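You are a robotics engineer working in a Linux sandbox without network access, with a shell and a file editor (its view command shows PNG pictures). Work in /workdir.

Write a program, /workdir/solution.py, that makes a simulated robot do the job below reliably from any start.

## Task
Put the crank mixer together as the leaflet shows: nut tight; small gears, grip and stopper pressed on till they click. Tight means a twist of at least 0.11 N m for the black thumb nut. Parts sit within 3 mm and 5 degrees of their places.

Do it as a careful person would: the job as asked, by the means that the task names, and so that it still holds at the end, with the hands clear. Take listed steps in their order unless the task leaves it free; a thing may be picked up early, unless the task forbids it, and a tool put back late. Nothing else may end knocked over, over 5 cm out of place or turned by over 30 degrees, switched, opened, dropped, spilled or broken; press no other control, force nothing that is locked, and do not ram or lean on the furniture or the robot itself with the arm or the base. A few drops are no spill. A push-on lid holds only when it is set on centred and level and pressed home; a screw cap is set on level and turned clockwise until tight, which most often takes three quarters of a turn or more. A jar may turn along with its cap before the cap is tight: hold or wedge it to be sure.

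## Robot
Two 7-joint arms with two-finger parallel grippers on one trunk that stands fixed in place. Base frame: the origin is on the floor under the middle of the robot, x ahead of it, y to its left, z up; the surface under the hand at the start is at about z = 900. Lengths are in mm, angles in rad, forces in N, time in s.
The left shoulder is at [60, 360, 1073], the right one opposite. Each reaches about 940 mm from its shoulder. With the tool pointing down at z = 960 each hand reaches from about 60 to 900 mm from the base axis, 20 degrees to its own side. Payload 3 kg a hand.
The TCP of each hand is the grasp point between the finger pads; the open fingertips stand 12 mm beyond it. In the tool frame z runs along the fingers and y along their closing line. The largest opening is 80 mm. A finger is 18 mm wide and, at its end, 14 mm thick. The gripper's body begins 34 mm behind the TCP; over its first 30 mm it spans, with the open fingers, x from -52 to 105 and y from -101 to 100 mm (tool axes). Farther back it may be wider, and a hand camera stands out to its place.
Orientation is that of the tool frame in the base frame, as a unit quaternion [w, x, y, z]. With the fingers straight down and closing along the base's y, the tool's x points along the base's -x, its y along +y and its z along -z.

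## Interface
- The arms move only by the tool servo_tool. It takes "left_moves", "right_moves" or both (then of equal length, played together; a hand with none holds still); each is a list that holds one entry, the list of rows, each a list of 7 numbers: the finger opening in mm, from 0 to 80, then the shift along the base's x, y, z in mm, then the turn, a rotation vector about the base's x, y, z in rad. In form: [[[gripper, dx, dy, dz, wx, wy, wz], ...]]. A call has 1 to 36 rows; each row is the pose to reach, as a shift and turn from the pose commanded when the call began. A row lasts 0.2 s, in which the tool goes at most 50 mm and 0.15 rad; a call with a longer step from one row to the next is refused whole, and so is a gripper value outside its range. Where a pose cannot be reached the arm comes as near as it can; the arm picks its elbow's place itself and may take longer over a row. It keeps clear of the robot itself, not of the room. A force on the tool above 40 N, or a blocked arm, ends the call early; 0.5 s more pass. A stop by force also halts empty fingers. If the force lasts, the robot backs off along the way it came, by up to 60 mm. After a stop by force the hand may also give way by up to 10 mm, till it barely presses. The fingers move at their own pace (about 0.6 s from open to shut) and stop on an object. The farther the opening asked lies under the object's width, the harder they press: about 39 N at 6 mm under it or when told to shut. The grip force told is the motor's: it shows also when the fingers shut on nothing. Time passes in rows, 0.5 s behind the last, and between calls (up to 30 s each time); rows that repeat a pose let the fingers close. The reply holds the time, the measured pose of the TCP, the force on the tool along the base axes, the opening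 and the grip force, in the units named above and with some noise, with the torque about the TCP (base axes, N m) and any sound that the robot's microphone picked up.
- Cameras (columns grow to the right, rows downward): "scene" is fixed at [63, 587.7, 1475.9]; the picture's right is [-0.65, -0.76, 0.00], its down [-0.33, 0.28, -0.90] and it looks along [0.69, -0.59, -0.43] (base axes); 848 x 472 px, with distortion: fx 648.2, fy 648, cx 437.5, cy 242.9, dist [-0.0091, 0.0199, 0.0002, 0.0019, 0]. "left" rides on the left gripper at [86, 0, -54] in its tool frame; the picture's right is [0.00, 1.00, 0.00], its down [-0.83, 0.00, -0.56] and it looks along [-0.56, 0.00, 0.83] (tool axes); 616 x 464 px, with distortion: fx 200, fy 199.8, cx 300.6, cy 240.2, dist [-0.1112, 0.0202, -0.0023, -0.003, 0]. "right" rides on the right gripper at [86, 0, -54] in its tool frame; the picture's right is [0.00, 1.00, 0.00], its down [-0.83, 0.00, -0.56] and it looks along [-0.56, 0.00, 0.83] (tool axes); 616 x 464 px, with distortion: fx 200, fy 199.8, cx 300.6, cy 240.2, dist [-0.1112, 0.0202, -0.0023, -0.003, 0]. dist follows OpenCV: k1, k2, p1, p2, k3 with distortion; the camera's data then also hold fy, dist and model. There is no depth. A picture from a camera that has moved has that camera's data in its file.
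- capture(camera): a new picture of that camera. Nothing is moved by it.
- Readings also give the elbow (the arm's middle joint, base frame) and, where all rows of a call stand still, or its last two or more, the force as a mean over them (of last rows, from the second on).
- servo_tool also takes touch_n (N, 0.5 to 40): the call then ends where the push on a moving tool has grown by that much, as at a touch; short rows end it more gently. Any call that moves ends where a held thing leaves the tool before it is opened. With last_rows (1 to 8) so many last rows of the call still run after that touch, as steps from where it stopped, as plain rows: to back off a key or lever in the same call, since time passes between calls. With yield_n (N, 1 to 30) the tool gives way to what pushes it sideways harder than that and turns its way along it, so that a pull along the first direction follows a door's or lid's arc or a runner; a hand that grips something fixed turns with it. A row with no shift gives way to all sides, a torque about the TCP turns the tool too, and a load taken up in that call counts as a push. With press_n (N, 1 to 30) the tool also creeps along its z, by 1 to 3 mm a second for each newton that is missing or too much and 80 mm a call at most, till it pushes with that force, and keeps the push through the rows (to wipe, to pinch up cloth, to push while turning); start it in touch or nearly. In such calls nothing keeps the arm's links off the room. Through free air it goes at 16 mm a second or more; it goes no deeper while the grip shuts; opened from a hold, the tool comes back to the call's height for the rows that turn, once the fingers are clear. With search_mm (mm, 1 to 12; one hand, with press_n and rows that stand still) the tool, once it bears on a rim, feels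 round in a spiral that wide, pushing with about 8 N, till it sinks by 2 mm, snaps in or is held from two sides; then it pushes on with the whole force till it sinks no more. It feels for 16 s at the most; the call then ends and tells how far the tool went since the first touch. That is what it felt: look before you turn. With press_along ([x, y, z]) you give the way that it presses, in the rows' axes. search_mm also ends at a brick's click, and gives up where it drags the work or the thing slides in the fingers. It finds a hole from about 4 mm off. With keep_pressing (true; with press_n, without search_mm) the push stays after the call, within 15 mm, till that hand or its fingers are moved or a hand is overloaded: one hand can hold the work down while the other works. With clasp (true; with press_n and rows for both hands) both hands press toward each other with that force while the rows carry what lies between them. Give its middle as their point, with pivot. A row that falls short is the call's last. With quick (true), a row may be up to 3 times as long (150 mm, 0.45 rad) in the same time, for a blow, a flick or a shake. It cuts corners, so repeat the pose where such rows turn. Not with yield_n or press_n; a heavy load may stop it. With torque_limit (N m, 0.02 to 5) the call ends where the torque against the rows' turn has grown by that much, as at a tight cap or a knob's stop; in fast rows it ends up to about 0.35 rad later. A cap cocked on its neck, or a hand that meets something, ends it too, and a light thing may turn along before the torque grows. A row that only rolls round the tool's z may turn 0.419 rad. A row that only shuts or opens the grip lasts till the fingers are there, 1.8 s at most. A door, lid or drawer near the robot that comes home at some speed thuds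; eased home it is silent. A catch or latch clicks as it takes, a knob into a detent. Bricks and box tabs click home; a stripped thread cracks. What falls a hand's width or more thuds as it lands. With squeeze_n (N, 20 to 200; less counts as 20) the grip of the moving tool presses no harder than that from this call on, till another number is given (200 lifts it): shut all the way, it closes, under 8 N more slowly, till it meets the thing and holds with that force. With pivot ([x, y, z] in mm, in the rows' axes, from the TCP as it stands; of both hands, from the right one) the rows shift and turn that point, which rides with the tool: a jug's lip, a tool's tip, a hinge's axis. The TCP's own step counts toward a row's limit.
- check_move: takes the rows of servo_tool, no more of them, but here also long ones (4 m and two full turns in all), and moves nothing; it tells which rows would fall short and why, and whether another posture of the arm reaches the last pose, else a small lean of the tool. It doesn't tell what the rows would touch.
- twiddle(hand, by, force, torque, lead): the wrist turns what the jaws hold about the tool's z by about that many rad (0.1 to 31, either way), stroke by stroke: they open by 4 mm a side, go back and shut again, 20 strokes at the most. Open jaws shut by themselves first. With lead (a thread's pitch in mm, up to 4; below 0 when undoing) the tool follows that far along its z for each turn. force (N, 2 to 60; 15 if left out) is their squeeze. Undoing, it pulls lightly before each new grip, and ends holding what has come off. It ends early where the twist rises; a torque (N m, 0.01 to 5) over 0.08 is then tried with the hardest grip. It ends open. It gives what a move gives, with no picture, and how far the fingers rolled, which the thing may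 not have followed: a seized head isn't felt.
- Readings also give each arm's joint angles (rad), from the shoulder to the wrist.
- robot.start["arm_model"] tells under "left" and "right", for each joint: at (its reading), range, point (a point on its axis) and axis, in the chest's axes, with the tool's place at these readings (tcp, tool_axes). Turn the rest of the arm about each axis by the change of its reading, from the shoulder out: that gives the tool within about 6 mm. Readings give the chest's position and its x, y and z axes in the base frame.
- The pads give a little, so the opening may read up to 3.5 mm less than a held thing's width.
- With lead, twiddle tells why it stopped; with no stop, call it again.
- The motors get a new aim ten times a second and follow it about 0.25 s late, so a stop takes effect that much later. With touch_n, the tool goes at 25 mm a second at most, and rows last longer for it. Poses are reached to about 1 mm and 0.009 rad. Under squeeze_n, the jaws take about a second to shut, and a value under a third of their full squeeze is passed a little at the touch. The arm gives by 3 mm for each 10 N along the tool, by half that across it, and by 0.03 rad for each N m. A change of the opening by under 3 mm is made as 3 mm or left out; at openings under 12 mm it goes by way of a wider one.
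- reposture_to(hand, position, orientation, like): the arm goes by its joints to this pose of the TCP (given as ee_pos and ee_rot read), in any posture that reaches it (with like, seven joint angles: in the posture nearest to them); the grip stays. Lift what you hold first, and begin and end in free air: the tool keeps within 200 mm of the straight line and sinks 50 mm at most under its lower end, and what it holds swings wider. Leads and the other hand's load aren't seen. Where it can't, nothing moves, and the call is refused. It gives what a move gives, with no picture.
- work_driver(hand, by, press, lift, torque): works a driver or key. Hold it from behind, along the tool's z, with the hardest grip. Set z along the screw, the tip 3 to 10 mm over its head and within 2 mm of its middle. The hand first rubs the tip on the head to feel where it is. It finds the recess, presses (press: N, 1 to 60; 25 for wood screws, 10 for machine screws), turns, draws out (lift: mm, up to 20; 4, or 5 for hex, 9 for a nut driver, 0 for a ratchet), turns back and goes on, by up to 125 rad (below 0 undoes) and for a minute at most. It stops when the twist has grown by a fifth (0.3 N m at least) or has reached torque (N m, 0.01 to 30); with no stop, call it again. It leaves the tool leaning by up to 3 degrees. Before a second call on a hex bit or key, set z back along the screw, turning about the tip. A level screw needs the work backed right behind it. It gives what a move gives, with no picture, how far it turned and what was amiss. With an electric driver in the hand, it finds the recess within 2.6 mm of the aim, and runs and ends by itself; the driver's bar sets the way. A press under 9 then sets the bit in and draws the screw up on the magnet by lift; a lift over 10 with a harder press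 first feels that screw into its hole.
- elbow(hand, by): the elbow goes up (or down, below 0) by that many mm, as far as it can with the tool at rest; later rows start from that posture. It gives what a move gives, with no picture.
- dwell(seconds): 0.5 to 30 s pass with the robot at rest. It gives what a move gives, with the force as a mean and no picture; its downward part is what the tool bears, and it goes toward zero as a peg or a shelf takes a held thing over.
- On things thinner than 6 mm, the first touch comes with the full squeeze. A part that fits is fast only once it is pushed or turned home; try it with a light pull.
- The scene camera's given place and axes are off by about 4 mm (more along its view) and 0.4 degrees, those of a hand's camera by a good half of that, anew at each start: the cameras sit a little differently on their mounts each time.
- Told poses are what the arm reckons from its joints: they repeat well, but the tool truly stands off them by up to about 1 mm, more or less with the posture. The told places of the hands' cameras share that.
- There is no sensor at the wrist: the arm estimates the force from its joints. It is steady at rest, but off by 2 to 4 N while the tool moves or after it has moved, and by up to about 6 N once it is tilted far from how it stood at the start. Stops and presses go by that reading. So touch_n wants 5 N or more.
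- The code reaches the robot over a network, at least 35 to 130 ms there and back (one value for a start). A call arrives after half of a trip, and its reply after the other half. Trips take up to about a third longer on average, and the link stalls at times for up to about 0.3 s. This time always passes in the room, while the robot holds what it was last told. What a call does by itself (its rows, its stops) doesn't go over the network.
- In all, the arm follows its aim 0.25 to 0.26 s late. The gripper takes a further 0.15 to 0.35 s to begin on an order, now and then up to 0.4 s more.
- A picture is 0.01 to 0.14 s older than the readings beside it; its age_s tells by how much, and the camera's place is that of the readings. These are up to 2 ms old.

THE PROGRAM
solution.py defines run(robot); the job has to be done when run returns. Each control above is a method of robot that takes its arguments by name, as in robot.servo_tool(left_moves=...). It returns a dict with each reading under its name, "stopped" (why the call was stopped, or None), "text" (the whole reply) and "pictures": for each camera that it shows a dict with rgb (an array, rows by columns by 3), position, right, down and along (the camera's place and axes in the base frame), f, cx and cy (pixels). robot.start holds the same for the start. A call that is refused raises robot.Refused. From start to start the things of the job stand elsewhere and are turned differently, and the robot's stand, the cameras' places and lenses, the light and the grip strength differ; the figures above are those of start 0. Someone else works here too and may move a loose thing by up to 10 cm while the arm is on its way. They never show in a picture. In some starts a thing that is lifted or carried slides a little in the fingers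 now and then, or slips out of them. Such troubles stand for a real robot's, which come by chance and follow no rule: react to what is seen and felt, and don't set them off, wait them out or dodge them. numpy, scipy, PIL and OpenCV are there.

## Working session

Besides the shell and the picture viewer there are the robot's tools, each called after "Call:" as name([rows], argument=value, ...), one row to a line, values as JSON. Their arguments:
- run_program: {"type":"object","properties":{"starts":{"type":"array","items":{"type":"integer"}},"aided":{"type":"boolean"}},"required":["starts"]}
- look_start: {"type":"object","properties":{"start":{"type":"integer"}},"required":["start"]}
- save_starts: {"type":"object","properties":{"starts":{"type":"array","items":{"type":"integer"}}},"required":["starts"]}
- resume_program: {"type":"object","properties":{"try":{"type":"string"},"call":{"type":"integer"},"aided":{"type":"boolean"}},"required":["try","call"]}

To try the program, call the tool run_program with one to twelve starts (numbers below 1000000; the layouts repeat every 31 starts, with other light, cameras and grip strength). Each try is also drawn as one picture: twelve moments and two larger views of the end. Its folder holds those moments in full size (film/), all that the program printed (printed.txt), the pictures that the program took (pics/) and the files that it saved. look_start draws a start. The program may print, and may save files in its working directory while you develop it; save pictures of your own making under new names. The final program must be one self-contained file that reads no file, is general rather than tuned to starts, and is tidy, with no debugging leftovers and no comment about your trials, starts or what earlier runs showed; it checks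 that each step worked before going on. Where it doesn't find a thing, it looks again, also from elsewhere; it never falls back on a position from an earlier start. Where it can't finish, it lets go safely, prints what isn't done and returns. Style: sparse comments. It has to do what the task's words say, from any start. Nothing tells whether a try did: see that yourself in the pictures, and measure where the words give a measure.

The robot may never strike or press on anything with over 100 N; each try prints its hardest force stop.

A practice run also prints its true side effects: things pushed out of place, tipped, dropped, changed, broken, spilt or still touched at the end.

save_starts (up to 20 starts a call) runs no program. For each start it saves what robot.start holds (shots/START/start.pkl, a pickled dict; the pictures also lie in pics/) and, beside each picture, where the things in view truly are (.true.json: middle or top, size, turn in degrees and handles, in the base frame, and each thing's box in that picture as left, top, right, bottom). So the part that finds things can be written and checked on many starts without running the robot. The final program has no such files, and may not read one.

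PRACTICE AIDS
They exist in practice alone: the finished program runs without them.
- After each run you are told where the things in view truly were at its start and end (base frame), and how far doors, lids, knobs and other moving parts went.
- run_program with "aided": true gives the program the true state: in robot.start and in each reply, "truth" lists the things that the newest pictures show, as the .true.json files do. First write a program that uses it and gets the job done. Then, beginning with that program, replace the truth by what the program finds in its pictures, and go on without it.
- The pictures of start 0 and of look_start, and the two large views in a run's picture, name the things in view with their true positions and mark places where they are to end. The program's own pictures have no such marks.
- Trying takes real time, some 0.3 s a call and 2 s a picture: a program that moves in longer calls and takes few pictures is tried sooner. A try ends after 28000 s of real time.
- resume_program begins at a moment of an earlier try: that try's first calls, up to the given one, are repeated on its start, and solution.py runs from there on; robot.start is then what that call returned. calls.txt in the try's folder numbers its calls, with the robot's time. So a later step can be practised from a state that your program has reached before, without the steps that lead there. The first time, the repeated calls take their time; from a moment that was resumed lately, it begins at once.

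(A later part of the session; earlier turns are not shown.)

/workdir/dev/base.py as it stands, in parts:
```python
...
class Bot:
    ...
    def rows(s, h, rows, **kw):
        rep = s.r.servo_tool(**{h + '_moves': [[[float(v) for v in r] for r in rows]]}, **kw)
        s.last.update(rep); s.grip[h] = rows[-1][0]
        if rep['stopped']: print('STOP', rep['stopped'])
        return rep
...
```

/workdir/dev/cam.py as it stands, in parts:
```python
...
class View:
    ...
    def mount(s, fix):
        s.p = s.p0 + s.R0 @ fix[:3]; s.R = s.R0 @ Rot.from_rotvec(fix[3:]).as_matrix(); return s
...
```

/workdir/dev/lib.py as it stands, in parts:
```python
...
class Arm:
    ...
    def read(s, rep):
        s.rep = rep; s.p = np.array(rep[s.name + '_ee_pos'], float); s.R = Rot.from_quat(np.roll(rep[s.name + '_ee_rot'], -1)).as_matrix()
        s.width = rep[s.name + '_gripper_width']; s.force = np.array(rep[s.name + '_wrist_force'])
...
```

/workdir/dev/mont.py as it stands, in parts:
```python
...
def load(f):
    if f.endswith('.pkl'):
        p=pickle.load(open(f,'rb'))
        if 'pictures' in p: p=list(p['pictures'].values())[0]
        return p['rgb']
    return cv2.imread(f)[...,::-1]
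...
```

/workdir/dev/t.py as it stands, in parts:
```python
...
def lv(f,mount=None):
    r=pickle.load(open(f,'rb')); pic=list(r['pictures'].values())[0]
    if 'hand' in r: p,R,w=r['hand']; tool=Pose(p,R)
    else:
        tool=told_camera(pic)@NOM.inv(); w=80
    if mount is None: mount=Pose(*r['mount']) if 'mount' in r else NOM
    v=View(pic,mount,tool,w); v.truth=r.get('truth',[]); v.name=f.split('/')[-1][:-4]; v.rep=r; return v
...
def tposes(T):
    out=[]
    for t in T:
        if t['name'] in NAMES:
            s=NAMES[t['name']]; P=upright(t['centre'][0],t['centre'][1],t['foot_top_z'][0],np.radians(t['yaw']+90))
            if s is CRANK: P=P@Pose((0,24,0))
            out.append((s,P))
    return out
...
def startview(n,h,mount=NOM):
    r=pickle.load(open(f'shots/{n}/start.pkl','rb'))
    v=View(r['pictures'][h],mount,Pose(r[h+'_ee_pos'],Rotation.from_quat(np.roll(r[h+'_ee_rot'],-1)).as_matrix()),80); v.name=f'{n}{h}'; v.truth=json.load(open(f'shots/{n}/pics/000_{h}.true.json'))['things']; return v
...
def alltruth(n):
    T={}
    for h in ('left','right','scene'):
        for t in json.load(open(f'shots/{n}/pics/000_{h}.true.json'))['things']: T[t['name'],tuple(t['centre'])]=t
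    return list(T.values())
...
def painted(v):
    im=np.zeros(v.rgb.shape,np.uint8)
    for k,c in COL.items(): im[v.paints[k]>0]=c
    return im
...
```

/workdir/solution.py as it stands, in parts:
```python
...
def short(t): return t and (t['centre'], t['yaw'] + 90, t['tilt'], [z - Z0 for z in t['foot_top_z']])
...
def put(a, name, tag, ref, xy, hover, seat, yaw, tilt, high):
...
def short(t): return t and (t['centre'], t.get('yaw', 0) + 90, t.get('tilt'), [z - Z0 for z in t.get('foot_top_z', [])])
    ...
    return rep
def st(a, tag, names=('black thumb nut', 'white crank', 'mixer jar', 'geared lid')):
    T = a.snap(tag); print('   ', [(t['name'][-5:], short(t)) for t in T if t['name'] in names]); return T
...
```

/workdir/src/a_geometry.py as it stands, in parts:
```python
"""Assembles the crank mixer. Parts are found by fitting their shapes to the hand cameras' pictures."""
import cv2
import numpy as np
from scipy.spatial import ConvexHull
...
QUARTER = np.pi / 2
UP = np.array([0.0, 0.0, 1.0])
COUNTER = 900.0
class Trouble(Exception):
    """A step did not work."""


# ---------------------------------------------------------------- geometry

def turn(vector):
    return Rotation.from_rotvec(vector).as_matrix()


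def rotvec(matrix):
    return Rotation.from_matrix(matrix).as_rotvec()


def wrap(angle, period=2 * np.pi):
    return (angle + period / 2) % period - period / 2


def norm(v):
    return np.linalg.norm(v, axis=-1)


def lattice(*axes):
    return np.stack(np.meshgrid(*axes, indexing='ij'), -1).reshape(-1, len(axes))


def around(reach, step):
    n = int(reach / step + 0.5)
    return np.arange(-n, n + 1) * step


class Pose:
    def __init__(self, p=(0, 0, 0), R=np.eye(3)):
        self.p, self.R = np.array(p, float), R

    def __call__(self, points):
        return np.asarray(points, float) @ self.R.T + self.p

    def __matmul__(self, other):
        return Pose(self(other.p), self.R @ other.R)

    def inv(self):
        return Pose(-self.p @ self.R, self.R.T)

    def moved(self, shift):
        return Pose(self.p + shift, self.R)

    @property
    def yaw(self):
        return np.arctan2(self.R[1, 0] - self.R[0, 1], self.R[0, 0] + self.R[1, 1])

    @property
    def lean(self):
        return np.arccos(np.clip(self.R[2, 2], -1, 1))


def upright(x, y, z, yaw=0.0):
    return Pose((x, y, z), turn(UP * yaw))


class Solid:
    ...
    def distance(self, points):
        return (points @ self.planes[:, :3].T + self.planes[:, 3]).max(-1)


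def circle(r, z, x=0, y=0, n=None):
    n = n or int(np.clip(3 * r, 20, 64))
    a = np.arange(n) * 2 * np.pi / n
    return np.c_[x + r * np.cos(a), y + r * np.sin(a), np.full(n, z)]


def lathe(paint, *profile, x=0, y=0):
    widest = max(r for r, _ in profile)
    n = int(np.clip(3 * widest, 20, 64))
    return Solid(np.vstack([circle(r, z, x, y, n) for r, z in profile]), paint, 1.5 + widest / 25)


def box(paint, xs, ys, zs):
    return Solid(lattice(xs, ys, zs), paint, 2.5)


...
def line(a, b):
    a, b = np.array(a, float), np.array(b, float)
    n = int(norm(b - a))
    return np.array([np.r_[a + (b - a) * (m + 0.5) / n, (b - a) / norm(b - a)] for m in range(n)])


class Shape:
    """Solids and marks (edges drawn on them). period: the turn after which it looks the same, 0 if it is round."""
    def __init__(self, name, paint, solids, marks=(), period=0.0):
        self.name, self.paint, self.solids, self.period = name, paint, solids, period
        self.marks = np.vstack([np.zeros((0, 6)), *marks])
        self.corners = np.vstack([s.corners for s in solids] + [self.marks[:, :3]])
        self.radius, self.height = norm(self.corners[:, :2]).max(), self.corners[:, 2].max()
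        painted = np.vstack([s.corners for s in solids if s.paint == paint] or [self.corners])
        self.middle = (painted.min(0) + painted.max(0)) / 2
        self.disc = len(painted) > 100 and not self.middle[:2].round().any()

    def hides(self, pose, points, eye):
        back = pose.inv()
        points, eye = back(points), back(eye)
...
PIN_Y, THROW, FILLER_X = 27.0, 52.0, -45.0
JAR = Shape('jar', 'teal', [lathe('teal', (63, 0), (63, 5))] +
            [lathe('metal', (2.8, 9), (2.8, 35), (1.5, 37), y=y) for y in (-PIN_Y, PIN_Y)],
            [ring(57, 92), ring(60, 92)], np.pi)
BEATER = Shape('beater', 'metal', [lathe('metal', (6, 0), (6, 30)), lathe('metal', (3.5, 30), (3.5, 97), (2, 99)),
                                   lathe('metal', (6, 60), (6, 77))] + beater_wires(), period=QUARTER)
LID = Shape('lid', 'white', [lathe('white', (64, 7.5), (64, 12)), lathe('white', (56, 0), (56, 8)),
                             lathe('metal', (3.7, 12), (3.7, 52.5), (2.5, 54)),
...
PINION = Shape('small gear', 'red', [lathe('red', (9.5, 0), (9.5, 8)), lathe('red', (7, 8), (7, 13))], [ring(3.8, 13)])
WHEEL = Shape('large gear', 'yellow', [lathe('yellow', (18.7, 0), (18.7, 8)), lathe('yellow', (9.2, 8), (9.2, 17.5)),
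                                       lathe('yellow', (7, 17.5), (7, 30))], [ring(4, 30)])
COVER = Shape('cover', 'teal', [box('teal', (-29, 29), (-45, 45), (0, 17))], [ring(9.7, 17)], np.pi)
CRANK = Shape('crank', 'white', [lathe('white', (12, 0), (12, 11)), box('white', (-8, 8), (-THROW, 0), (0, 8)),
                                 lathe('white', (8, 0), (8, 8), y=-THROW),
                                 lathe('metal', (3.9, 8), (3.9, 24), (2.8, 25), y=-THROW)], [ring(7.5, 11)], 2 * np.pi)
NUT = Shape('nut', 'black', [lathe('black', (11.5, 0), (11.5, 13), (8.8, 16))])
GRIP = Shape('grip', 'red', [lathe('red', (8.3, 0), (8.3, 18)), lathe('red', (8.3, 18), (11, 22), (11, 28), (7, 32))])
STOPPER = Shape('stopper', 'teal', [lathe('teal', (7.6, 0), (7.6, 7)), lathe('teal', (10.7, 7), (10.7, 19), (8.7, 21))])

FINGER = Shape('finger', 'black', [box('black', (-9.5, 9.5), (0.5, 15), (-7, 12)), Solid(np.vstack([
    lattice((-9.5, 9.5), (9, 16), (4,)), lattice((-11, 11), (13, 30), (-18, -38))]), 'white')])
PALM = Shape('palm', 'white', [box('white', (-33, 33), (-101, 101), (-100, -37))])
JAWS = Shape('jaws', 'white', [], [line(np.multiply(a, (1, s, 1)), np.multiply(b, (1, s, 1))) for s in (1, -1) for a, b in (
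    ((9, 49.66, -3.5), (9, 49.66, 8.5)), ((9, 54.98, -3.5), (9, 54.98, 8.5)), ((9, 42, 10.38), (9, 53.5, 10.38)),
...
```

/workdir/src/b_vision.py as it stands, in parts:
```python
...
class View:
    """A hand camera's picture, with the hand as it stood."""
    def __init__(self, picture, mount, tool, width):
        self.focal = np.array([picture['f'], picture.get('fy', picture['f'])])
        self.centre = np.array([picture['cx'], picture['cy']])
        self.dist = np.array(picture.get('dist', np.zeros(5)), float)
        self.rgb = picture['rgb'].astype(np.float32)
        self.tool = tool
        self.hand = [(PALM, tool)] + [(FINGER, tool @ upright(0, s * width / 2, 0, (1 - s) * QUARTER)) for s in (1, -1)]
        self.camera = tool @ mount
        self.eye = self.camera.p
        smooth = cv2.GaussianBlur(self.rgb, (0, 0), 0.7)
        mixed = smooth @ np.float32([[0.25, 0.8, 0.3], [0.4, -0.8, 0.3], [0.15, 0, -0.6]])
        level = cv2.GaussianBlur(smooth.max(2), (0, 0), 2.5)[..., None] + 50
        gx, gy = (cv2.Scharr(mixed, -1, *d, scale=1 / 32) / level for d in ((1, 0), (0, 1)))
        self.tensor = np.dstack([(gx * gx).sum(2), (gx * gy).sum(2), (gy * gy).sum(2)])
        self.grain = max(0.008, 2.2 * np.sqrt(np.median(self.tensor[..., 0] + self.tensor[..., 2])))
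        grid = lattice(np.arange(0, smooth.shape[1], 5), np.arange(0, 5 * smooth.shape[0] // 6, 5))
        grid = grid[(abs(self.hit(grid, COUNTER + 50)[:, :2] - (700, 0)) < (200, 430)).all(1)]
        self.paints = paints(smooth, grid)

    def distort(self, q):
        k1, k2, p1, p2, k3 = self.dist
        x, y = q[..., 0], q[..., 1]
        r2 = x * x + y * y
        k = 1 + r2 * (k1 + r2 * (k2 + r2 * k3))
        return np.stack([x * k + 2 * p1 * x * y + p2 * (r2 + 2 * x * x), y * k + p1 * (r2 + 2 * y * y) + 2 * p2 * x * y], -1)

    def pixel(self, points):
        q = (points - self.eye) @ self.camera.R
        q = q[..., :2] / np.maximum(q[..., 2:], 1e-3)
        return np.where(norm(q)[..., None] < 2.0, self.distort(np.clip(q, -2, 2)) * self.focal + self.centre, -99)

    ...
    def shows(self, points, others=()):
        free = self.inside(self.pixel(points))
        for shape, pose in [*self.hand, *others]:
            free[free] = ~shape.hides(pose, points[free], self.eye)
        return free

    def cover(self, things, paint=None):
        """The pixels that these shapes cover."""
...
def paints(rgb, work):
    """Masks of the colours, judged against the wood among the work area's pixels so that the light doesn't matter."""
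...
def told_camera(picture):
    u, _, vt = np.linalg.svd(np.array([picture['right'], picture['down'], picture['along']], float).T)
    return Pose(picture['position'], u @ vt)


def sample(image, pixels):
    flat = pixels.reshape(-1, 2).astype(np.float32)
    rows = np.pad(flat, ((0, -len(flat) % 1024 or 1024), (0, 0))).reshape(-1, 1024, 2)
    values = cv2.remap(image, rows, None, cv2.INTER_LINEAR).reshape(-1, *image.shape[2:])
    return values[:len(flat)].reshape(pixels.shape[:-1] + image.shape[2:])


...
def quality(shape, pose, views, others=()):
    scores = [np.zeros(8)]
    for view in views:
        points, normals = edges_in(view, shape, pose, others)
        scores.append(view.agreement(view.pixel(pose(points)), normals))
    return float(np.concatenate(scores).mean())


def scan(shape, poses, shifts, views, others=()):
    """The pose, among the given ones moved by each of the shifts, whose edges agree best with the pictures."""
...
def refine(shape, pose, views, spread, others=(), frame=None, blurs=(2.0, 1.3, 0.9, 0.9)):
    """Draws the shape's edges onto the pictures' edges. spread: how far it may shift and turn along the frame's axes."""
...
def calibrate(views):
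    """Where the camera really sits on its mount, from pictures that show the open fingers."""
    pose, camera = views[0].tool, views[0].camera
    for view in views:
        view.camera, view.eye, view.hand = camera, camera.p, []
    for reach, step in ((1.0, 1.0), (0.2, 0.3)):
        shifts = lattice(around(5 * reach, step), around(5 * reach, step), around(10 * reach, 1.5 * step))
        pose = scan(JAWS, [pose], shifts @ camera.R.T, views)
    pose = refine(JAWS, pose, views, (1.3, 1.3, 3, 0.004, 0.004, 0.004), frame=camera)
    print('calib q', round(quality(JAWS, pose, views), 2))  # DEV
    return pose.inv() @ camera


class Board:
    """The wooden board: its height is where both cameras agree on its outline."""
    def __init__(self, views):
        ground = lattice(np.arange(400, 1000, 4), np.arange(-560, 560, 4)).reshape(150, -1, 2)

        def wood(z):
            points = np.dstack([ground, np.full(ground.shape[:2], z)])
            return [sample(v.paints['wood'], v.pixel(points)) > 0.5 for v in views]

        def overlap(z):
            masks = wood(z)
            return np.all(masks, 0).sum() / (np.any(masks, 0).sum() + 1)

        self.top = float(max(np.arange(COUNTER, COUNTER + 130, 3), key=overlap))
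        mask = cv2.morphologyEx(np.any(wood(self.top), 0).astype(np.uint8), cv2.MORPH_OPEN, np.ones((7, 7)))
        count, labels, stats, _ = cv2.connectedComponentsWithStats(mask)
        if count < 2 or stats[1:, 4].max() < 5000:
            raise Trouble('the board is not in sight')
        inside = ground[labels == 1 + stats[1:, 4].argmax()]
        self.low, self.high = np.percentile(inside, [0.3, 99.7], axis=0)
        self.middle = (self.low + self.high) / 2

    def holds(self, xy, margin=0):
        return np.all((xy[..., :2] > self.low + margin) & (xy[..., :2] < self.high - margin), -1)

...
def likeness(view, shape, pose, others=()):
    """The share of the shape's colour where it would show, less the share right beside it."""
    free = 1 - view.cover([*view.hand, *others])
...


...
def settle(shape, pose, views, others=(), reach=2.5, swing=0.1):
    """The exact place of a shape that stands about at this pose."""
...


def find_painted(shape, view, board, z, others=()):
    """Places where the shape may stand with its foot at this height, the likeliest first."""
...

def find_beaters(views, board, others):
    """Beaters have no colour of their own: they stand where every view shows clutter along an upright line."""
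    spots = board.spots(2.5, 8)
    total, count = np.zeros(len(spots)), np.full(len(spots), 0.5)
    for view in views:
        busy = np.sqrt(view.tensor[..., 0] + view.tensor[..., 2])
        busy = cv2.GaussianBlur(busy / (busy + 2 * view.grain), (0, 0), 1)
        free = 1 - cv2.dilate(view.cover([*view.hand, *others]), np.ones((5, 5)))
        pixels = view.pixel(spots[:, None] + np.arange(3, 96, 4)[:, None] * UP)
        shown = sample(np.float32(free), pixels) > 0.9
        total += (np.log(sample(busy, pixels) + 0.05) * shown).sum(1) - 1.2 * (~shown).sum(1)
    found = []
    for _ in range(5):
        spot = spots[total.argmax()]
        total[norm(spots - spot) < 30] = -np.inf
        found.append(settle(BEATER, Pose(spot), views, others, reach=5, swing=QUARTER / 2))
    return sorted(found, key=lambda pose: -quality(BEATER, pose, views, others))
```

```bash
cd /workdir && python3 - <<'E'
s=open('src/b_vision.py').read()
a=s.index('def find_beaters')
s=s[:a]+'''def find_beaters(views, board, others):
    """Beaters have no colour of their own: they stand where every view shows clutter along an upright line."""
    spots = board.spots(2.5, 8)
    total = np.zeros(len(spots))
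    for view in views:
        busy = np.sqrt(view.tensor[..., 0] + view.tensor[..., 2])
        busy = cv2.GaussianBlur(busy / (busy + 2 * view.grain), (0, 0), 1)
        free = 1 - cv2.dilate(view.cover([*view.hand, *others]), np.ones((5, 5)))
        points = spots[:, None] + np.arange(3, 80, 4)[:, None] * UP
        behind = view.eye + (points - view.eye) * (view.eye[2] - board.top) / (view.eye[2] - points[..., 2:])
        pixels = view.pixel(points)
        shown = (sample(np.float32(free), pixels) > 0.9) & board.holds(behind, 10)
        total += (np.log(sample(busy, pixels) / 0.35 + 0.1) * shown).sum(1)
    found = []
    for _ in range(4):
        spot = spots[total.argmax()]
        print('  peak', spot, total.max().round(1))  # DEV
        total[norm(spots - spot) < 35] = -np.inf
        found.append(settle(BEATER, Pose(spot), views, others, reach=6, swing=QUARTER / 2))
    return sorted(found, key=lambda pose: -quality(BEATER, pose, views, others))
'''
open('src/b_vision.py','w').write(s)
E
cat > /tmp/s.py <<'E'
exec(open('/workdir/dev/t.py').read())
M=pickle.load(open('dev/mounts.pkl','rb'))
m=pickle.load(open('dev/mount011.pkl','rb'))
V=[lv('runs/011_start0/p004_left_survey.pkl',Pose(*m['left'])),lv('runs/011_start0/p009_right_survey.pkl',Pose(*m['right']))]
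for n in (0,0,3,5,8,15,24):
    S=[startview(n,h,Pose(*M[n,h])) for h in('left','right')]
    b=Board(S); b.top=964
    T=tposes(alltruth(n)); O=[x for x in T if x[0] is not BEATER]
    W=V or S; V=None
    print(n,[p.p[:2] for s,p in T if s is BEATER])
    print([(p.p[:2].round(1),round(quality(BEATER,p,W,O),2)) for p in find_beaters(W,b,O)])
E
python3 /tmp/s.py
```

```text
0 [array([835., 115.]), array([750., 115.])]
  peak [755.  104.5 964. ] 10.5
  peak [660.  37. 964.] 6.7
  peak [830.  114.5 964. ] 6.7
  peak [650.  -8. 964.] 6.0
[(array([835.1, 113.7]), 0.22), (array([748.9, 114.3]), 0.22), (array([650.8,  -8.5]), 0.16), (array([659.7,  28.6]), 0.07)]
0 [array([835., 115.]), array([750., 115.])]
  peak [752.5 117.  964. ] 7.3
  peak [677.5  52.  964. ] 4.5
  peak [832.5 114.5 964. ] 3.0
  peak [657.5  19.5 964. ] 2.7
[(array([835., 114.]), 0.18), (array([747.7, 112.3]), 0.14), (array([655.2,  11.3]), 0.08), (array([680. ,  46.8]), 0.05)]
3 [array([785., 215.]), array([700., 215.])]
  peak [687. 207. 964.] 10.2
  peak [772.  204.5 964. ] 5.5
  peak [639.5 159.5 964. ] 5.2
  peak [617.  129.5 964. ] 2.8
[(array([783.7, 213.6]), 0.14), (array([697. , 211.9]), 0.1), (array([637.6, 152.4]), 0.07), (array([614.1, 131. ]), 0.07)]
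5 [array([785., 115.]), array([700., 115.])]
  peak [689.5 107.  964. ] 11.7
  peak [774.5 112.  964. ] 6.1
  peak [717.  129.5 964. ] 4.8
  peak [644.5 -78.  964. ] 4.6
[(array([785.2, 113.3]), 0.16), (array([696.4, 110.7]), 0.09), (array([641. , -69.5]), 0.08), (array([705.2, 119.3]), 0.05)]
8 [array([835., 165.]), array([750., 165.])]
  peak [740.  162.5 964. ] 8.0
  peak [687.5 -27.5 964. ] 3.4
  peak [822.5 162.5 964. ] 3.3
  peak [655.   62.5 964. ] 3.0
[(array([831. , 161.7]), 0.16), (array([746.5, 162.4]), 0.14), (array([654.4,  60.8]), 0.06), (array([685.9, -21.8]), 0.02)]
15 [array([785., 165.]), array([700., 165.])]
  peak [776. 164. 964.] 6.1
  peak [601.  54. 964.] 4.8
  peak [733.5  49.  964. ] 4.7
  peak [608.5  89.  964. ] 4.5
[(array([782.2, 166.7]), 0.15), (array([599.1,  49.2]), 0.12), (array([728.7,  48.2]), 0.08), (array([605.6,  89.4]), 0.05)]
24 [array([835., 165.]), array([750., 165.])]
  peak [750.  157.5 964. ] 12.0
  peak [675. -20. 964.] 4.8
  peak [815. 155. 964.] 4.4
  peak [692.5 110.  964. ] 4.4
[(array([834.5, 163.9]), 0.15), (array([746.4, 163.2]), 0.12), (array([700. , 109.1]), 0.08), (array([677.5, -14.2]), 0.03)]
```

```bash
cd /workdir && python3 - <<'E'
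s=open('src/a_geometry.py').read()
s=s.replace('import cv2\n','import copy\n\nimport cv2\n')
s=s.replace('''        self.disc = len(painted) > 100 and not self.middle[:2].round().any()
''','''        self.disc = len(painted) > 100 and not self.middle[:2].round().any()
        points = np.vstack([s.edges[:, :3] for s in solids] + [self.corners])
        self.cloud = points[np.unique((points / 3).round(), axis=0, return_index=True)[1]]
''')
s=s.replace('''BEATER = Shape(''','''GLASS = Shape('jar wall', 'glass', [lathe('glass', (r, 0), (r, 92)) for r in (57, 60)])
BEATER = Shape(''',1)
s=s.replace('''LID = Shape(''','''PEG = Shape('peg', 'wood', [lathe('wood', (3, 0), (3, 22))])
LID = Shape(''',1)
s=s.replace("NUT = Shape('nut', 'black', [lathe('black', (11.5, 0), (11.5, 13), (8.8, 16))])","NUT = Shape('nut', 'black', [lathe('black', (11, 0), (11, 13), (8.8, 16))])")
s=s.replace("(10.7, 7), (10.7, 19), (8.7, 21)","(10.3, 7), (10.3, 19), (8.5, 21)")
s=s.replace('''JAWS = Shape(''','''BODY = Shape('hand', 'white', [box('white', (-52, 40), (-101, 101), (-100, -34)),
                               box('white', (40, 108), (-30, 30), (-100, -34))])
JAWS = Shape(''',1)
s=s.replace('''class Pose:''','''def off_path(points, a, b):
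    """Level distance of the points from the line from a to b."""
    way, points = (b - a)[:2], points[..., :2] - a[:2]
    return norm(points - np.clip(points @ way / (way @ way + 1e-9), 0, 1)[..., None] * way)


class Pose:''')
open('src/a_geometry.py','w').write(s)

s=open('src/b_vision.py').read()
s=s.replace('''        self.camera = tool @ mount
        self.eye = self.camera.p
''','''        self.remount(mount)
''')
s=s.replace('''    def distort(self, q):''','''    def remount(self, mount):
        self.camera = self.tool @ mount
        self.eye = self.camera.p

    def distort(self, q):''')
s=s.replace('''    pose, camera = views[0].tool, views[0].camera
    for view''','''    pose, camera, views = views[0].tool, views[0].camera, [copy.copy(view) for view in views]
    for view''')
s=s.replace('''        self.middle = (self.low + self.high) / 2
''','''        self.middle = (self.low + self.high) / 2
        self.clutter = ground[~np.all(wood(self.top), 0) & self.holds(ground, 15)]
''')
s=s.replace('''    spots = board.spots(2.5, 8)
    total = np.zeros(len(spots))
''','''    spots = board.spots(2.5, 15)
    total = np.where(np.any([norm(spots - pose.p) < shape.radius + 10 for shape, pose in others], 0), -np.inf, 0)
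    glass = [(GLASS, pose) for shape, pose in others if shape is JAR]
''')
s=s.replace("view.cover([*view.hand, *others]), np.ones((5, 5)))\n        points","view.cover([*view.hand, *others, *glass]), np.ones((5, 5)))\n        points")
s=s.replace("        print('  peak', spot, total.max().round(1))  # DEV\n","")
open('src/b_vision.py','w').write(s)
E
cat > src/c_motion.py <<'E'


# ---------------------------------------------------------------- motion

TIP = 12.0
GIVE = 0.65  # mm that the arm yields for each newton


def tool_at(stance):
    """A stance is the TCP's x, y and z, the hand's heading and its tilt about the closing line."""
    return Pose(stance[:3], turn(UP * stance[3]) @ turn((0, -stance[4], 0)) @ np.diag([-1.0, 1.0, -1.0]))


def raised(stance, by):
    return stance + (0, 0, by, 0, 0)


def tip_depth(tilt):
    return TIP * np.cos(tilt) + 9 * abs(np.sin(tilt))


def carrying(held, foot, heading):
    """The stance in which a part, held so in the tool's frame, stands upright with its foot at this point."""
    stance = np.array([0, 0, 0, heading, np.arctan2(-held.R[0, 2], -held.R[2, 2])])
    stance[:3] = foot - tool_at(stance)(held.p)
    return stance


def clearance(stance, opening, cloud):
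    near = cloud[(norm(cloud[:, :2] - stance[:2]) < 150) & (cloud[:, 2] > stance[2] - 40)]
    points = tool_at(stance).inv()(near)
    folded = np.c_[points[:, 0], abs(points[:, 1]) - opening / 2, points[:, 2]]
    return min([s.distance(points).min(initial=99) for s in BODY.solids] +
               [s.distance(folded).min(initial=99) for s in FINGER.solids])


class Arm:
    REACH = 710.0

    def __init__(self, robot, name):
        self.robot, self.name, self.side = robot, name, 1 if name == 'left' else -1
        model = robot.start['arm_model'][name]
        self.shoulder = robot.start['chest position'] + np.dot(model['point'][0], robot.start['chest axes'])
        self.roll_range = np.array(model['range'][6]) + (0.2, -0.2)
        self.bias, self.opening, self.holding, self.clicked = 0.0, 80.0, False, False
        self.read(robot.start)
        self.aim, self.trust = self.tool, 1
        picture = robot.start['pictures'][name]
        self.mount = self.tool.inv() @ told_camera(picture)
        self.first_view = View(picture, self.mount, self.tool, self.width)

    def read(self, reply):
        position, rotation, force, moment, joints, self.width = (reply[f'{self.name}_{key}'] for key in (
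            'ee_pos', 'ee_rot', 'wrist_force', 'moment', 'joint angles', 'gripper_width'))
        self.tool = Pose(position + self.bias * UP, Rotation.from_quat(np.roll(rotation, -1)).as_matrix())
        self.push, self.twist, self.wrist_roll = force[2], moment[2], joints[6]
        self.clicked |= 'snap' in reply['text']

    def look(self):
        return View(self.robot.capture(camera=self.name)['pictures'][self.name], self.mount, self.tool, self.width)

    def calibrate(self, views):
        self.mount = calibrate([self.first_view, *views])
        for view in (self.first_view, *views):
            view.remount(self.mount)

    def bearing(self, point):
        return np.arctan2(point[1] - self.shoulder[1], point[0] - self.shoulder[0])

    @property
    def stance(self):
        R, near = self.aim.R, self.bearing(self.aim.p) + self.wrist_roll
        return np.r_[self.aim.p, near + wrap(np.arctan2(-R[0, 1], R[1, 1]) - near), np.arctan2(-R[2, 0], -R[2, 2])]

    def stretch(self, stance):
        """Distance from the shoulder to the wrist."""
        axis = tool_at(stance).R[:, 2]
        way = stance[:3] - 207 * axis - self.shoulder
        return np.hypot(norm(way - (way @ axis) * axis) - 88, way @ axis)

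    def unwound(self, stance):
        """The stance with its heading within the wrist's range, None if there is none."""
        low, high = self.bearing(stance) + self.roll_range
        heading = low + (stance[3] - low) % (2 * np.pi)
        return np.r_[stance[:3], heading, stance[4]] if heading <= high else None

    def drawn_in(self, stance):
        stance = np.array(stance, float)
        inward = (self.shoulder - stance[:3])[:2]
        for _ in range(250):
            if self.stretch(stance) <= self.REACH + 2:
                break
            stance[:2] += inward / norm(inward)
        return stance

    def send(self, rows, **options):
        """Plays rows of shift and turn; says whether the call was cut short."""
        moves = [[[float(self.opening), *map(float, row)] for row in rows]]
        reply = self.robot.servo_tool(**{f'{self.name}_moves': moves}, **options)
        self.read(reply)

        # Rows count from the commanded pose, which is not told: it is tracked as a running mean of the readings.
        aim = Pose(self.aim.p + rows[-1][:3], turn(rows[-1][3:]) @ self.aim.R)
        if 'press_n' in options:
            self.aim, self.trust = self.tool.moved(-GIVE * self.push * UP), 0
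        elif reply['stopped'] or norm(aim.p - self.tool.p) > 2.5:
            self.aim, self.trust = self.tool, 0
        elif np.any(rows) and 'touch_n' not in options:
            self.trust = min(self.trust + 1, 6)
            self.aim = Pose(aim.p + (self.tool.p - aim.p) / self.trust,
                            turn(rotvec(self.tool.R @ aim.R.T) / self.trust) @ aim.R)
        else:
            self.aim = aim

        if self.holding and self.width < 2:
            self.holding = False
            raise Trouble('it slipped out of the fingers')
        return reply['stopped']

    def go(self, *goals, **options):
        """Straight from goal to goal. With touch_n it goes slowly and says whether it touched something."""
        path, here = [], self.stance
        for goal in goals:
            way = goal - here
            steps = (4, 4, 4) if 'touch_n' in options else (33, 33, 25 if way[2] > 0 else 14)
            n = int(max(norm(way[:3] / steps), norm(way[3:]) / 0.13)) + 1
            path += [tool_at(self.drawn_in(here + way * (i + 1) / n)) for i in range(n)]
            here = goal
        for i in range(0, len(path), 22):
            stopped = self.send([np.r_[t.p - self.aim.p, rotvec(t.R @ self.aim.R.T)] for t in path[i:i + 22]], **options)
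            if stopped and 'touch_n' not in options:
                raise Trouble(f'the arm was {stopped}')
            if stopped:
                return True
        return False

    def jaws(self, opening, **options):
        self.opening, self.holding = opening, False
        self.send([np.zeros(6)], **options)

    def roll(self, by, rate=0.41, rest=0, **options):
        n = int(abs(by) / rate) + 1
        return self.send([np.r_[np.zeros(5), by * min(i + 1, n) / n] for i in range(n + rest)], **options)

    def press(self, force, rows=6, **options):
        self.send([np.zeros(6)] * rows, press_n=force, press_along=[0, 0, -1], **options)

    def ease(self):
        """Takes the push off, so that the hand doesn't jump when it lets go."""
        if self.push > 5:
            self.go(raised(self.stance, GIVE * (self.push - 2)))
E
cat > src/d_job.py <<'E'


# ---------------------------------------------------------------- the job

TILTS = (0.0, 0.15, 0.3, -0.15, -0.3, -0.5, -0.7)
HEADINGS = np.arange(24) * np.pi / 12
THREAD, LEAD = 7.5, 1.25
LID_PLAY = np.radians(5.5)  # how far the beaters let the lid turn on the jar


class Part:
    """seat: its foot in the finished mixer. entry, release: heights of its foot just before it meets its pin or hole,
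    and where it is let go. grip: the TCP's height over its foot. width: what the jaws then read."""

    def __init__(self, shape, seat, entry, release, grip, width, across=False, clicks=False):
        self.shape, self.seat, self.entry, self.release = shape, Pose(seat), entry, release
        self.grip, self.width, self.across, self.clicks = grip, width, across, clicks
        self.opening = min(79.0, width + 20)
        self.pose = self.held = self.reference = None
        self.fitted = self.done = False


def leaflet():
    return [Part(BEATER, (0, -PIN_Y, 9), 43, 9, 78.5, 10.8), Part(BEATER, (0, PIN_Y, 9), 43, 9, 78.5, 10.8),
            Part(LID, (0, 0, 85), 114, 85, 40, 7.2),
            Part(PINION, (0, -PIN_Y, 98), 114, 104.2, 18, 15, clicks=True),
            Part(PINION, (0, PIN_Y, 98), 114, 104.2, 18, 15, clicks=True),
            Part(WHEEL, (0, 0, 97), 145, 97, 30.5, 13),
            Part(COVER, (0, 0, 97), 145, 97, 15, 57.4, across=True),
            Part(CRANK, (0, 0, 114), 145, 114.5, 14, 23, across=True),
            Part(NUT, (0, 0, 127.5), 145, 127.5 + THREAD, 16, 21),
            Part(GRIP, (0, -THROW, 122), 145, 123.7, 29, 20.7, clicks=True),
            Part(STOPPER, (FILLER_X, 0, 90), 104, 91, 23, 19.7, clicks=True)]


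class Job:
    def __init__(self, robot):
        self.robot = robot
        self.arms = [Arm(robot, 'left'), Arm(robot, 'right')]
        self.parts = leaflet()
        self.lid, self.crank, self.grip, self.stopper = (
            next(part for part in self.parts if part.shape is shape) for shape in (LID, CRANK, GRIP, STOPPER))
        self.board = self.active = self.load = None
        self.base = None  # the jar's foot, turned as the lid once that is on
        self.lid_turn = self.crank_turn = 0.0
        self.pegs = []

    # ------------------------------------------------------------ what stands where

    def seat(self, part):
        swung = self.crank_turn if part in (self.crank, self.grip) else 0.0
        return self.base @ upright(0, 0, 0, swung) @ part.seat

    def things(self, *without):
        found = [(JAR, self.base)] if self.base and JAR not in without else []
        for part in self.parts:
            pose = self.seat(part) if part.fitted else self.active.tool @ part.held if part.held else part.pose
            if pose and part not in without:
                found.append((part.shape, pose))
        return found

    def obstacles(self, wall=True):
        things = self.things(self.load) + [(PEG, peg) for peg in self.pegs]
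        things += [(GLASS, self.base)] if self.base and wall else []
        return np.vstack([np.zeros((0, 3))] + [pose(shape.cloud) for shape, pose in things])

    def apart(self, shape, pose, others):
        return all(norm((pose(shape.middle) - place(other.middle))[:2]) > 0.7 * (shape.girth + other.girth)
                   for other, place in others)

    # ------------------------------------------------------------ looking

    def prepare(self):
        for arm in self.arms:
            arm.calibrate([])
        self.board = Board([arm.first_view for arm in self.arms])
        views = []
        for arm in self.arms:
            self.feel_board(arm)
            mine = self.overview(arm, 0)
            arm.calibrate(mine)
            views += mine
        self.survey(views)

    def feel_board(self, arm):
        """Touches the board near a front corner; both arms then reckon its height alike."""
        board = self.board
        spots = board.spots(10, 30)
        corner = np.array([board.low[0], board.middle[1] + arm.side * (board.high[1] - board.middle[1])])
        room = np.array([norm(board.clutter - spot[:2]).min(initial=50) for spot in spots])
        cost = norm(spots[:, :2] - corner) - 10 * room
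        self.use(arm)
        for _ in range(3):
            spot = spots[cost.argmin()]
            cost[norm(spots - spot) < 50] = np.inf
            stance = np.r_[spot + TIP * UP, 0, 0]
            arm.opening = 0
            arm.go(raised(stance, 130), raised(stance, 60))
            touched = arm.go(raised(stance, -15), touch_n=6)
            felt = arm.tool.p[2] - TIP
            arm.go(raised(stance, 130))
            if touched and abs(felt - board.top) < 12 and arm is self.arms[0]:
                board.top = felt
                return
            if touched and abs(felt - board.top) < 3:
                arm.bias, arm.trust = board.top - felt, 0
                return
        raise Trouble('the board is not felt where it is seen')

    def overview(self, arm, round_):
        vantages = ([(-45, 280, 0), (-45, 90, 0)], [(0, 250, -0.9), (-20, 40, 0.9)], [(-110, 330, 0.5), (-110, 140, -0.4)])
        self.use(arm)
        arm.opening = 80
        views = []
        for dx, dy, heading in vantages[round_]:
            x, y = self.board.middle + (dx, arm.side * dy)
            self.travel(arm, np.array([x, y, self.board.top + 205, arm.side * heading, 0]))
            views.append(arm.look())
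        return views

    def survey(self, views=()):
        """Finds the mixer and the loose parts, looking from further places while something is missing."""
        views = list(views)
        for round_ in range(3):
            if round_ or not views:
                views += [view for arm in self.arms for view in self.overview(arm, round_)]
            missing = self.take_stock(views)
            if not missing:
                return
        raise Trouble('not found: ' + ', '.join(missing))

    def take_stock(self, views):
        def best_of(shape, z, others, count):
            rated = []
            for pose in (pose for view in views for pose in find_painted(shape, view, self.board, z, others)[:3]):
                seen = sorted(views, key=lambda view: norm(view.eye - pose.p))[:3]
                scores = sorted(likeness(view, shape, pose, others) for view in seen)
                rated.append((np.mean(scores[1:]), seen[:2], pose))
            chosen = []
            for score, seen, pose in sorted(rated, key=lambda rating: -rating[0]):
                if score > 0.45 and len(chosen) < count and self.apart(shape, pose, others + [(shape, p) for p in chosen]):
                    chosen.append(settle(shape, pose, seen, others))
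            return chosen

        loose = [part for part in self.parts if not part.fitted]
        for part in loose:
            part.pose = None
        shape, height = (LID, self.lid.seat.p[2]) if self.lid.fitted else (JAR, 0)
        found = best_of(shape, self.board.top + height, [], 1)
        if not found:
            return ['mixer jar']
        self.rebase(found[0])
        for shape in (LID, COVER, CRANK, WHEEL, GRIP, PINION, NUT, STOPPER, BEATER):
            wanted = [part for part in loose if part.shape is shape]
            if wanted and shape is BEATER:
                found = [pose for pose in find_beaters(views, self.board, self.things())
                         if quality(BEATER, pose, views, self.things()) > 0.09][:len(wanted)]
                self.pegs += [pose for pose in found if all(norm(pose.p - peg.p) > 10 for peg in self.pegs)]
            elif wanted:
                found = best_of(shape, self.board.top, self.things(), len(wanted))
            for part, pose in zip(wanted, sorted(found, key=lambda pose: norm(pose.p - self.base.p))):
                part.pose = pose
        return [part.shape.name for part in loose if not part.pose]

    def rebase(self, pose):
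        """Takes the jar's or the fitted lid's pose as the mixer's. The jar looks the same after a half turn."""
        before = self.base.yaw if self.base else 0.0
        yaw = pose.yaw if self.lid.fitted else before + wrap(pose.yaw - before, np.pi)
        self.base = upright(*pose.p[:2], self.board.top, yaw)

    def track_mixer(self, view):
        """Updates the mixer's pose from a close picture; gives how far it was off."""
        before = self.base
        if self.lid.fitted:
            shape, pose, others = LID, self.seat(self.lid), self.things(self.lid)
        else:
            shape, pose, others = JAR, self.base, self.things(JAR)
        hidden = self.lid.held is not None
        pose = settle(shape, pose, [view], others, reach=3.5, swing=0 if hidden else 0.12)
        note('track', shape, pose, view, others)  # DEV
        if likeness(view, shape, pose, others) < 0.45 or quality(shape, pose, [view], others) < 0.12:
            found = find_painted(shape, view, self.board, pose.p[2], self.things(JAR, *[p for p in self.parts if p.fitted]))
            if hidden or not found or norm(found[0].p - before.p) > 130 or quality(shape, found[0], [view]) < 0.15:
                raise Lost('the mixer is not where it was')
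            pose = found[0]
        self.rebase(pose)
        return norm(self.base.p - before.p)

    def track_crank(self, view):
        others = self.things(self.crank, self.grip if self.grip.fitted else None)
        seat = self.base @ self.crank.seat
        pose = settle(CRANK, seat @ upright(0, 0, 0, self.crank_turn), [view], others, reach=0.8, swing=0.7)
        note('crank', CRANK, pose, view, others)  # DEV
        if quality(CRANK, pose, [view], others) < 0.12:
            raise Trouble('the crank is not seen on the mixer')
        pin = self.base.inv()(pose((0, -THROW, 0)))
        self.crank_turn = np.arctan2(pin[0], -pin[1])

    def track_part(self, part, view):
        """Updates a loose part's pose from a close picture; gives how far it was off."""
        shape, before, others = part.shape, part.pose, self.things(part)
        if shape is BEATER:
            found = [settle(shape, before, [view], others, reach=4, swing=QUARTER / 2)]
            found = [pose for pose in found if quality(shape, pose, [view], others) > 0.12]
        else:
            found = [pose for pose in find_painted(shape, view, self.board, before.p[2], others)
                     if likeness(view, shape, pose, others) > 0.55 and self.apart(shape, pose, others)]
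        if not found:
            raise Lost('it is not where it was')
        part.pose = min(found, key=lambda pose: norm(pose.p - before.p))
        note('part', shape, part.pose, view, others)  # DEV
        return norm(part.pose.p - before.p)

    def seen_in_hand(self, part, view, held, loose):
        """The held part's pose in the tool's frame, and how well it fits. loose: it may have slid a good way."""
        shape, tool = part.shape, view.tool
        pads = tool.moved(tool.R @ (0, 0, 4))
        pose = tool @ held
        if loose:
            poses = [pads @ Pose(R=turn((0, pitch, 0))) @ pads.inv() @ pose for pitch in around(0.36, 1 / shape.span)]
            pose = scan(shape, poses, lattice(around(4, 0.8), [0], np.arange(-2, 9)) @ tool.R.T, [view])
        spin = 0.02 if shape.period else 1e-4
        pose = refine(shape, pose, [view], (1, 0.3, 1, 1e-4, 0.05, spin) if loose else (1, 0.3, 0.02, 1e-4, 1e-4, spin),
                      frame=pads)
        return tool.inv() @ pose, quality(shape, pose, [view])

    def track_hold(self, part, view):
        """Follows the part if it slides in the fingers, by comparing with how it looked when it was gripped."""
        held, looked, fit = part.reference
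        steady, steady_fit = self.seen_in_hand(part, view, looked, False)
        slid, slid_fit = self.seen_in_hand(part, view, looked, True)
        has_slid = steady_fit < 0.8 * fit and slid_fit > steady_fit + 0.05
        part.held = (slid if has_slid else steady) @ looked.inv() @ held
        note_hold(part, view, fit, steady_fit, slid_fit, steady, slid, has_slid)  # DEV
        return has_slid

    # ------------------------------------------------------------ planning

    def rated(self, arm, stances, opening, cloud, least, rise, heading):
        """Those of the stances that the arm can take and leave upward, with their costs, cheapest first."""
        found = []
        for stance in stances:
            stance = arm.unwound(stance)
            if stance is None or max(arm.stretch(stance), arm.stretch(raised(stance, rise))) > arm.REACH:
                continue
            body = tool_at(stance)(BODY.corners)
            room = min(clearance(stance, opening, cloud), body[:, 2].min() - self.board.top - 2)
            overhang = body[:, 0].max() - self.board.high[0]
            if room >= least and overhang < 75:
                found.append((15 / min(room + 1, 15) + 4 * abs(stance[4]) + 0.3 * abs(stance[3] - heading) +
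                              max(0, overhang - 30) / 10 + max(0, arm.stretch(stance) - 690) / 20, stance))
        return sorted(found, key=lambda option: option[0])

    def grasps(self, arm, part, pose, tilts, cloud):
        headings = pose.yaw + np.array([QUARTER, -QUARTER]) if part.across else HEADINGS
        stances = [np.r_[pose((0, 0, part.grip + tip_depth(tilt) - TIP)), heading, tilt]
                   for heading in headings for tilt in tilts]
        return self.rated(arm, stances, part.opening, cloud, 2.5, 35, arm.stance[3])

    def placings(self, arm, part, held, goal, cloud, rise, heading):
        """Ways to hold the part upright at the goal, turned as the goal where that shows."""
        if part.shape.period > QUARTER:
            facing = (tool_at(carrying(held, goal.p, 0)) @ held).yaw
            headings = goal.yaw - facing + np.arange(0, 2 * np.pi - 0.1, part.shape.period)
        else:
            headings = heading + HEADINGS
        stances = [carrying(held, goal.p, h) for h in headings]
        return self.rated(arm, stances, part.width + 10, cloud, 0.3, rise, heading)

    def fittings(self, arm, part, held, cloud, heading):
        goal = self.seat(part).moved((part.release - part.seat.p[2]) * UP)
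        return self.placings(arm, part, held, goal, cloud, self.clear_height(part) - part.release, heading)

    def clear_height(self, part):
        """The height over the board at which the part's foot passes over the mixer as it now is."""
        tops = [other.seat.p[2] + other.shape.height for other in self.parts if other.fitted]
        return max(part.entry, max(tops + [GLASS.height]) + 7)

    def plan(self, part, pose):
        """The arm and the grasp with which a part standing at this pose can be fitted, or None."""
        before, part.pose = part.pose, pose
        cloud, best = self.obstacles(), (np.inf, None)
        part.pose = before
        for arm in self.arms:
            for cost, stance in self.grasps(arm, part, pose, TILTS[:1] if part.shape is NUT else TILTS, cloud):
                cost += 0.5 * (arm is not self.active)
                if cost > best[0] - 1:
                    break
                for more, _ in self.fittings(arm, part, tool_at(stance).inv() @ pose, cloud, stance[3])[:1]:
                    best = min(best, (cost + more, (arm, stance)), key=lambda option: option[0])
        return best[1]

    def free_spot(self, arm, part, held, near):
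        """A stance for putting the part down where there is room and from where it can be fitted, or None."""
        others = self.things(part) + [(PEG, peg) for peg in self.pegs]
        spots = self.board.spots(20, part.shape.radius + 15)
        for shape, pose in others:
            spots = spots[norm((spots - pose.p)[:, :2]) > shape.radius + part.shape.radius + (50 if shape is JAR else 15)]
        spots = spots[[arm.stretch(carrying(held, spot + 40 * UP, 0)) < arm.REACH for spot in spots]]
        cloud = self.obstacles()
        for spot in spots[np.argsort(norm((spots - near)[:, :2]))][:40]:
            pose = Pose(spot, self.base.R)
            for _, stance in self.placings(arm, part, held, pose, cloud, 35, arm.stance[3])[:1]:
                if self.plan(part, pose):
                    return stance
        return None

    # ------------------------------------------------------------ moving

    def use(self, arm):
        if self.active not in (None, arm):
            self.park(self.active)
        self.active = arm

    def park(self, arm):
        self.travel(arm, np.array([480, 330 * arm.side, COUNTER + 300, -0.3 * arm.side, 0]))

    def travel(self, arm, goal, descend=True):
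        """Up, across over everything in between, and down to the goal."""
        start, cloud = arm.stance, self.obstacles()
        hang = tip_depth(max(abs(start[4]), abs(goal[4])))
        if self.load:
            hang = max(hang, start[2] - (arm.tool @ self.load.held)(self.load.shape.corners)[:, 2].min())
        level = cloud[off_path(cloud, start, goal) < 135, 2].max(initial=self.board.top + 40) + 9 + hang
        up, over = (raised(stance, max(0, level - stance[2])) for stance in (start, goal))
        arm.go(up, over, goal) if descend else arm.go(up, over)

    def close_on(self, arm, stance, width):
        """Lowers the open fingers round something and shuts them."""
        if arm.go(stance, touch_n=10) and arm.tool.p[2] > stance[2] + 2:
            raise Lost('the fingers met something on their way down')
        arm.jaws(0)
        if abs(arm.width - width) > min(3.5, width / 2):
            arm.jaws(min(79, max(width, arm.width) + 15))
            raise Lost('the fingers did not close on it')

    def let_go(self, arm, opening, rise=30):
        arm.ease()
        arm.jaws(opening)
        if self.load:
            self.load.held, self.load = None, None
        arm.go(raised(arm.stance, rise))

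    def pick(self, arm, part, stance):
        self.use(arm)
        arm.opening = part.opening
        planned, lift = part.pose, max(part.shape.height + 30 - part.grip, 25)
        self.travel(arm, raised(stance, lift), descend=False)
        view = arm.look()
        if self.track_part(part, view) > 8 or not self.mixer_stays(view):
            raise Trouble('something has been moved')
        stance[:2] += (part.pose.p - planned.p)[:2]
        arm.go(raised(stance, lift))
        if self.track_part(part, arm.look()) > 8:
            raise Trouble('it has been moved')
        stance[:2] = part.pose.p[:2]
        stance[3] += wrap(part.pose.yaw - planned.yaw, np.pi) * part.across
        arm.go(raised(stance, lift - 12))
        self.close_on(arm, stance, part.width)

        # The fingers centre the part, and square it if it has flat sides.
        held = arm.tool.inv() @ part.pose
        level = tool_at(np.r_[0, 0, 0, stance[3:]])
        yaw = stance[3] + QUARTER + np.pi * round((part.pose.yaw - stance[3] - QUARTER) / np.pi)
        part.held = Pose(held.p * (1, 0, 1), level.R.T @ (turn(UP * yaw) if part.shape is COVER else part.pose.R))
        self.load, arm.holding, arm.clicked = part, True, False
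        part.reference = (part.held, *self.seen_in_hand(part, arm.look(), part.held, False))

    def mixer_stays(self, view):
        """False if the picture shows plainly that the jar is no longer in its place."""
        shape, pose = (LID, self.seat(self.lid)) if self.lid.fitted else (JAR, self.base)
        rim = pose(circle(50, shape.middle[2]))
        shown = view.shows(rim, self.things(JAR, self.lid if self.lid.fitted else None))
        if shown.mean() > 0.5 and sample(view.paints[shape.paint], view.pixel(rim[shown])).mean() < 0.35:
            raise Lost('the mixer is not where it was')
        return True

    def put_down(self, arm, part, stance):
        self.travel(arm, raised(stance, 30))
        self.track_hold(part, arm.look())
        foot = (tool_at(stance) @ part.reference[0]).p if part.shape is not BEATER else part.pose.p
        stance = carrying(part.held, np.r_[foot[:2], self.board.top], stance[3])
        arm.go(raised(stance, 27))
        if not self.lower(arm, stance) and part.shape is BEATER:
            raise Trouble('it does not go back on its peg')
        pose = arm.tool @ part.held
        part.pose = upright(*pose.p[:2], self.board.top, pose.yaw)
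        self.let_go(arm, part.width + 12, part.shape.height + 20 - part.grip + TIP)

    def lower(self, arm, stance, onto=True):
        """Lowers the load till it rests, feeling for the hole if it is held up; says whether it arrived."""
        stance = stance.copy()
        for force in (7, 11, 12):
            if force == 12:
                arm.press(8, search_mm=3)
                stance[:2] = arm.tool.p[:2]
            arm.go(raised(stance, -2.5 * onto), touch_n=force)
            trace('lower', arm, arm.tool.p[2] - stance[2])  # DEV
            if arm.tool.p[2] - stance[2] < 2.2:
                return True
        return False

    def bring_over(self, arm, part):
        """Carries the part to just above its seat, and gives the stance in which it is let go."""
        def aim():
            options = self.fittings(arm, part, part.held, self.obstacles(), arm.stance[3])
            if not options:
                raise Trouble('there is no way to its seat with this hold')
            return options[0][1]

        clear = self.clear_height(part)
        for _ in range(3):
            self.travel(arm, raised(aim(), clear - part.release), descend=False)
            if self.check_aim(arm, part) < 8:
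                break
        else:
            raise Lost('the mixer does not stay in place')
        if arm.stance[2] - aim()[2] > part.entry - part.release + 12:
            arm.go(raised(aim(), clear - part.release), raised(aim(), part.entry - part.release))
            self.check_aim(arm, part)
        stance = aim()
        arm.go(raised(stance, part.entry - part.release))
        return stance

    def check_aim(self, arm, part):
        view = arm.look()
        if self.track_hold(part, view) and part.shape is NUT:
            raise Trouble('it has slid in the fingers')
        moved = self.track_mixer(view)
        if part is self.grip:
            self.track_crank(view)
        return moved

    def fit(self, part):
        self.place_jar()
        plan = self.plan(part, part.pose)
        if not plan:
            self.shift(part)
            plan = self.plan(part, part.pose)
        if not plan:
            raise Trouble('no hand can bring it to its seat')
        arm, stance = plan
        trace(f'plan {part.shape.name} {stance.round(2)}', arm)  # DEV
        self.pick(arm, part, stance)
        for _ in range(2):
            stance = self.bring_over(arm, part)
            note_aim(part, self.seat(part), arm)  # DEV
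            if self.lower(arm, stance, onto=part.shape is not PINION):
                break
            arm.go(raised(arm.stance, 12))
        else:
            raise Trouble('it does not go onto its seat')
        part.fitted = True
        if part.shape is NUT:
            self.tighten(arm, part)
        self.let_go(arm, min(79, part.width + 10), part.shape.height + 22 - part.grip + TIP)

    def shift(self, part):
        """Moves a part that stands awkwardly to a spot from where it can be fitted."""
        cloud = self.obstacles()
        options = [(cost, arm, stance) for arm in self.arms
                   for cost, stance in self.grasps(arm, part, part.pose, TILTS, cloud)]
        for _, arm, stance in sorted(options, key=lambda option: option[0])[:6]:
            goal = self.free_spot(arm, part, tool_at(stance).inv() @ part.pose, part.pose.p)
            if goal is not None:
                self.pick(arm, part, stance)
                return self.put_down(arm, part, goal)

    def place_jar(self):
        """Slides the open jar to where both hands work over it, and have room beside it, if it doesn't stand so."""
        if self.lid.fitted:
            return
        here = self.base.p
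        spots = np.vstack([here, self.board.spots(4, JAR.radius + 10)])
        cost = norm(spots - here)
        for arm in self.arms:
            cost += 40 * np.maximum(0, norm((spots - arm.shoulder)[:, :2]) - 738)
        for part in self.parts:
            if not part.fitted and part.shape is not BEATER:
                cost += 4 * np.maximum(0, 128 - norm(spots - part.pose.p))
        cloud = self.obstacles(wall=False)
        cloud = cloud[norm((cloud - here)[:, :2]) > JAR.radius + 1]
        free = (i for i in np.argsort(cost) if not i or off_path(cloud, here, spots[i]).min() > JAR.radius + 2)
        best = next(free)
        if cost[0] - cost[best] > 100:
            self.drag_jar(spots[best])
            raise Trouble('the jar has been slid into reach', quiet=True)

    def drag_jar(self, goal):
        cloud, options = self.obstacles(wall=False), []
        way = np.r_[goal - self.base.p, 0, 0]
        stances = [np.r_[self.base.p + turn(UP * a) @ (58.5, 0, 82), a + side, 0]
                   for a in HEADINGS for side in (QUARTER, -QUARTER)]
        for arm in self.arms:
            options += [(cost, arm, stance) for cost, stance in self.rated(arm, stances, 34, cloud, 4, 40, arm.stance[3])
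                        if self.rated(arm, [stance + way], 34, cloud, 4, 40, 0)]
        if not options:
            raise Trouble('the jar is out of reach')
        _, arm, stance = min(options, key=lambda option: option[0])
        self.use(arm)
        arm.opening = 34
        self.travel(arm, raised(stance, 45), descend=False)
        before = self.base.p
        if self.track_mixer(arm.look()) > 8:
            return
        stance[:3] += self.base.p - before
        arm.go(raised(stance, 28))
        self.close_on(arm, stance, 3.2)
        arm.go(stance + np.r_[goal - self.base.p, 0, 0], touch_n=15)
        self.base = self.base.moved((arm.tool.p - stance[:3]) * (1, 1, 0))
        self.let_go(arm, 30, 45)
        self.track_mixer(arm.look())

    def regrip(self, arm, height):
        arm.ease()
        arm.jaws(34)
        top = arm.bearing(self.base.p) + arm.roll_range[1]
        arm.roll(top - arm.stance[3])
        arm.go(np.r_[self.base.p[:2], height, top, 0])
        arm.jaws(0, squeeze_n=36)

    def tighten(self, arm, nut):
        """Spins the nut down its thread, then turns it home while bearing down so that the jar stays put."""
        def room():
            return arm.stance[3] - arm.bearing(self.base.p) - arm.roll_range[0]
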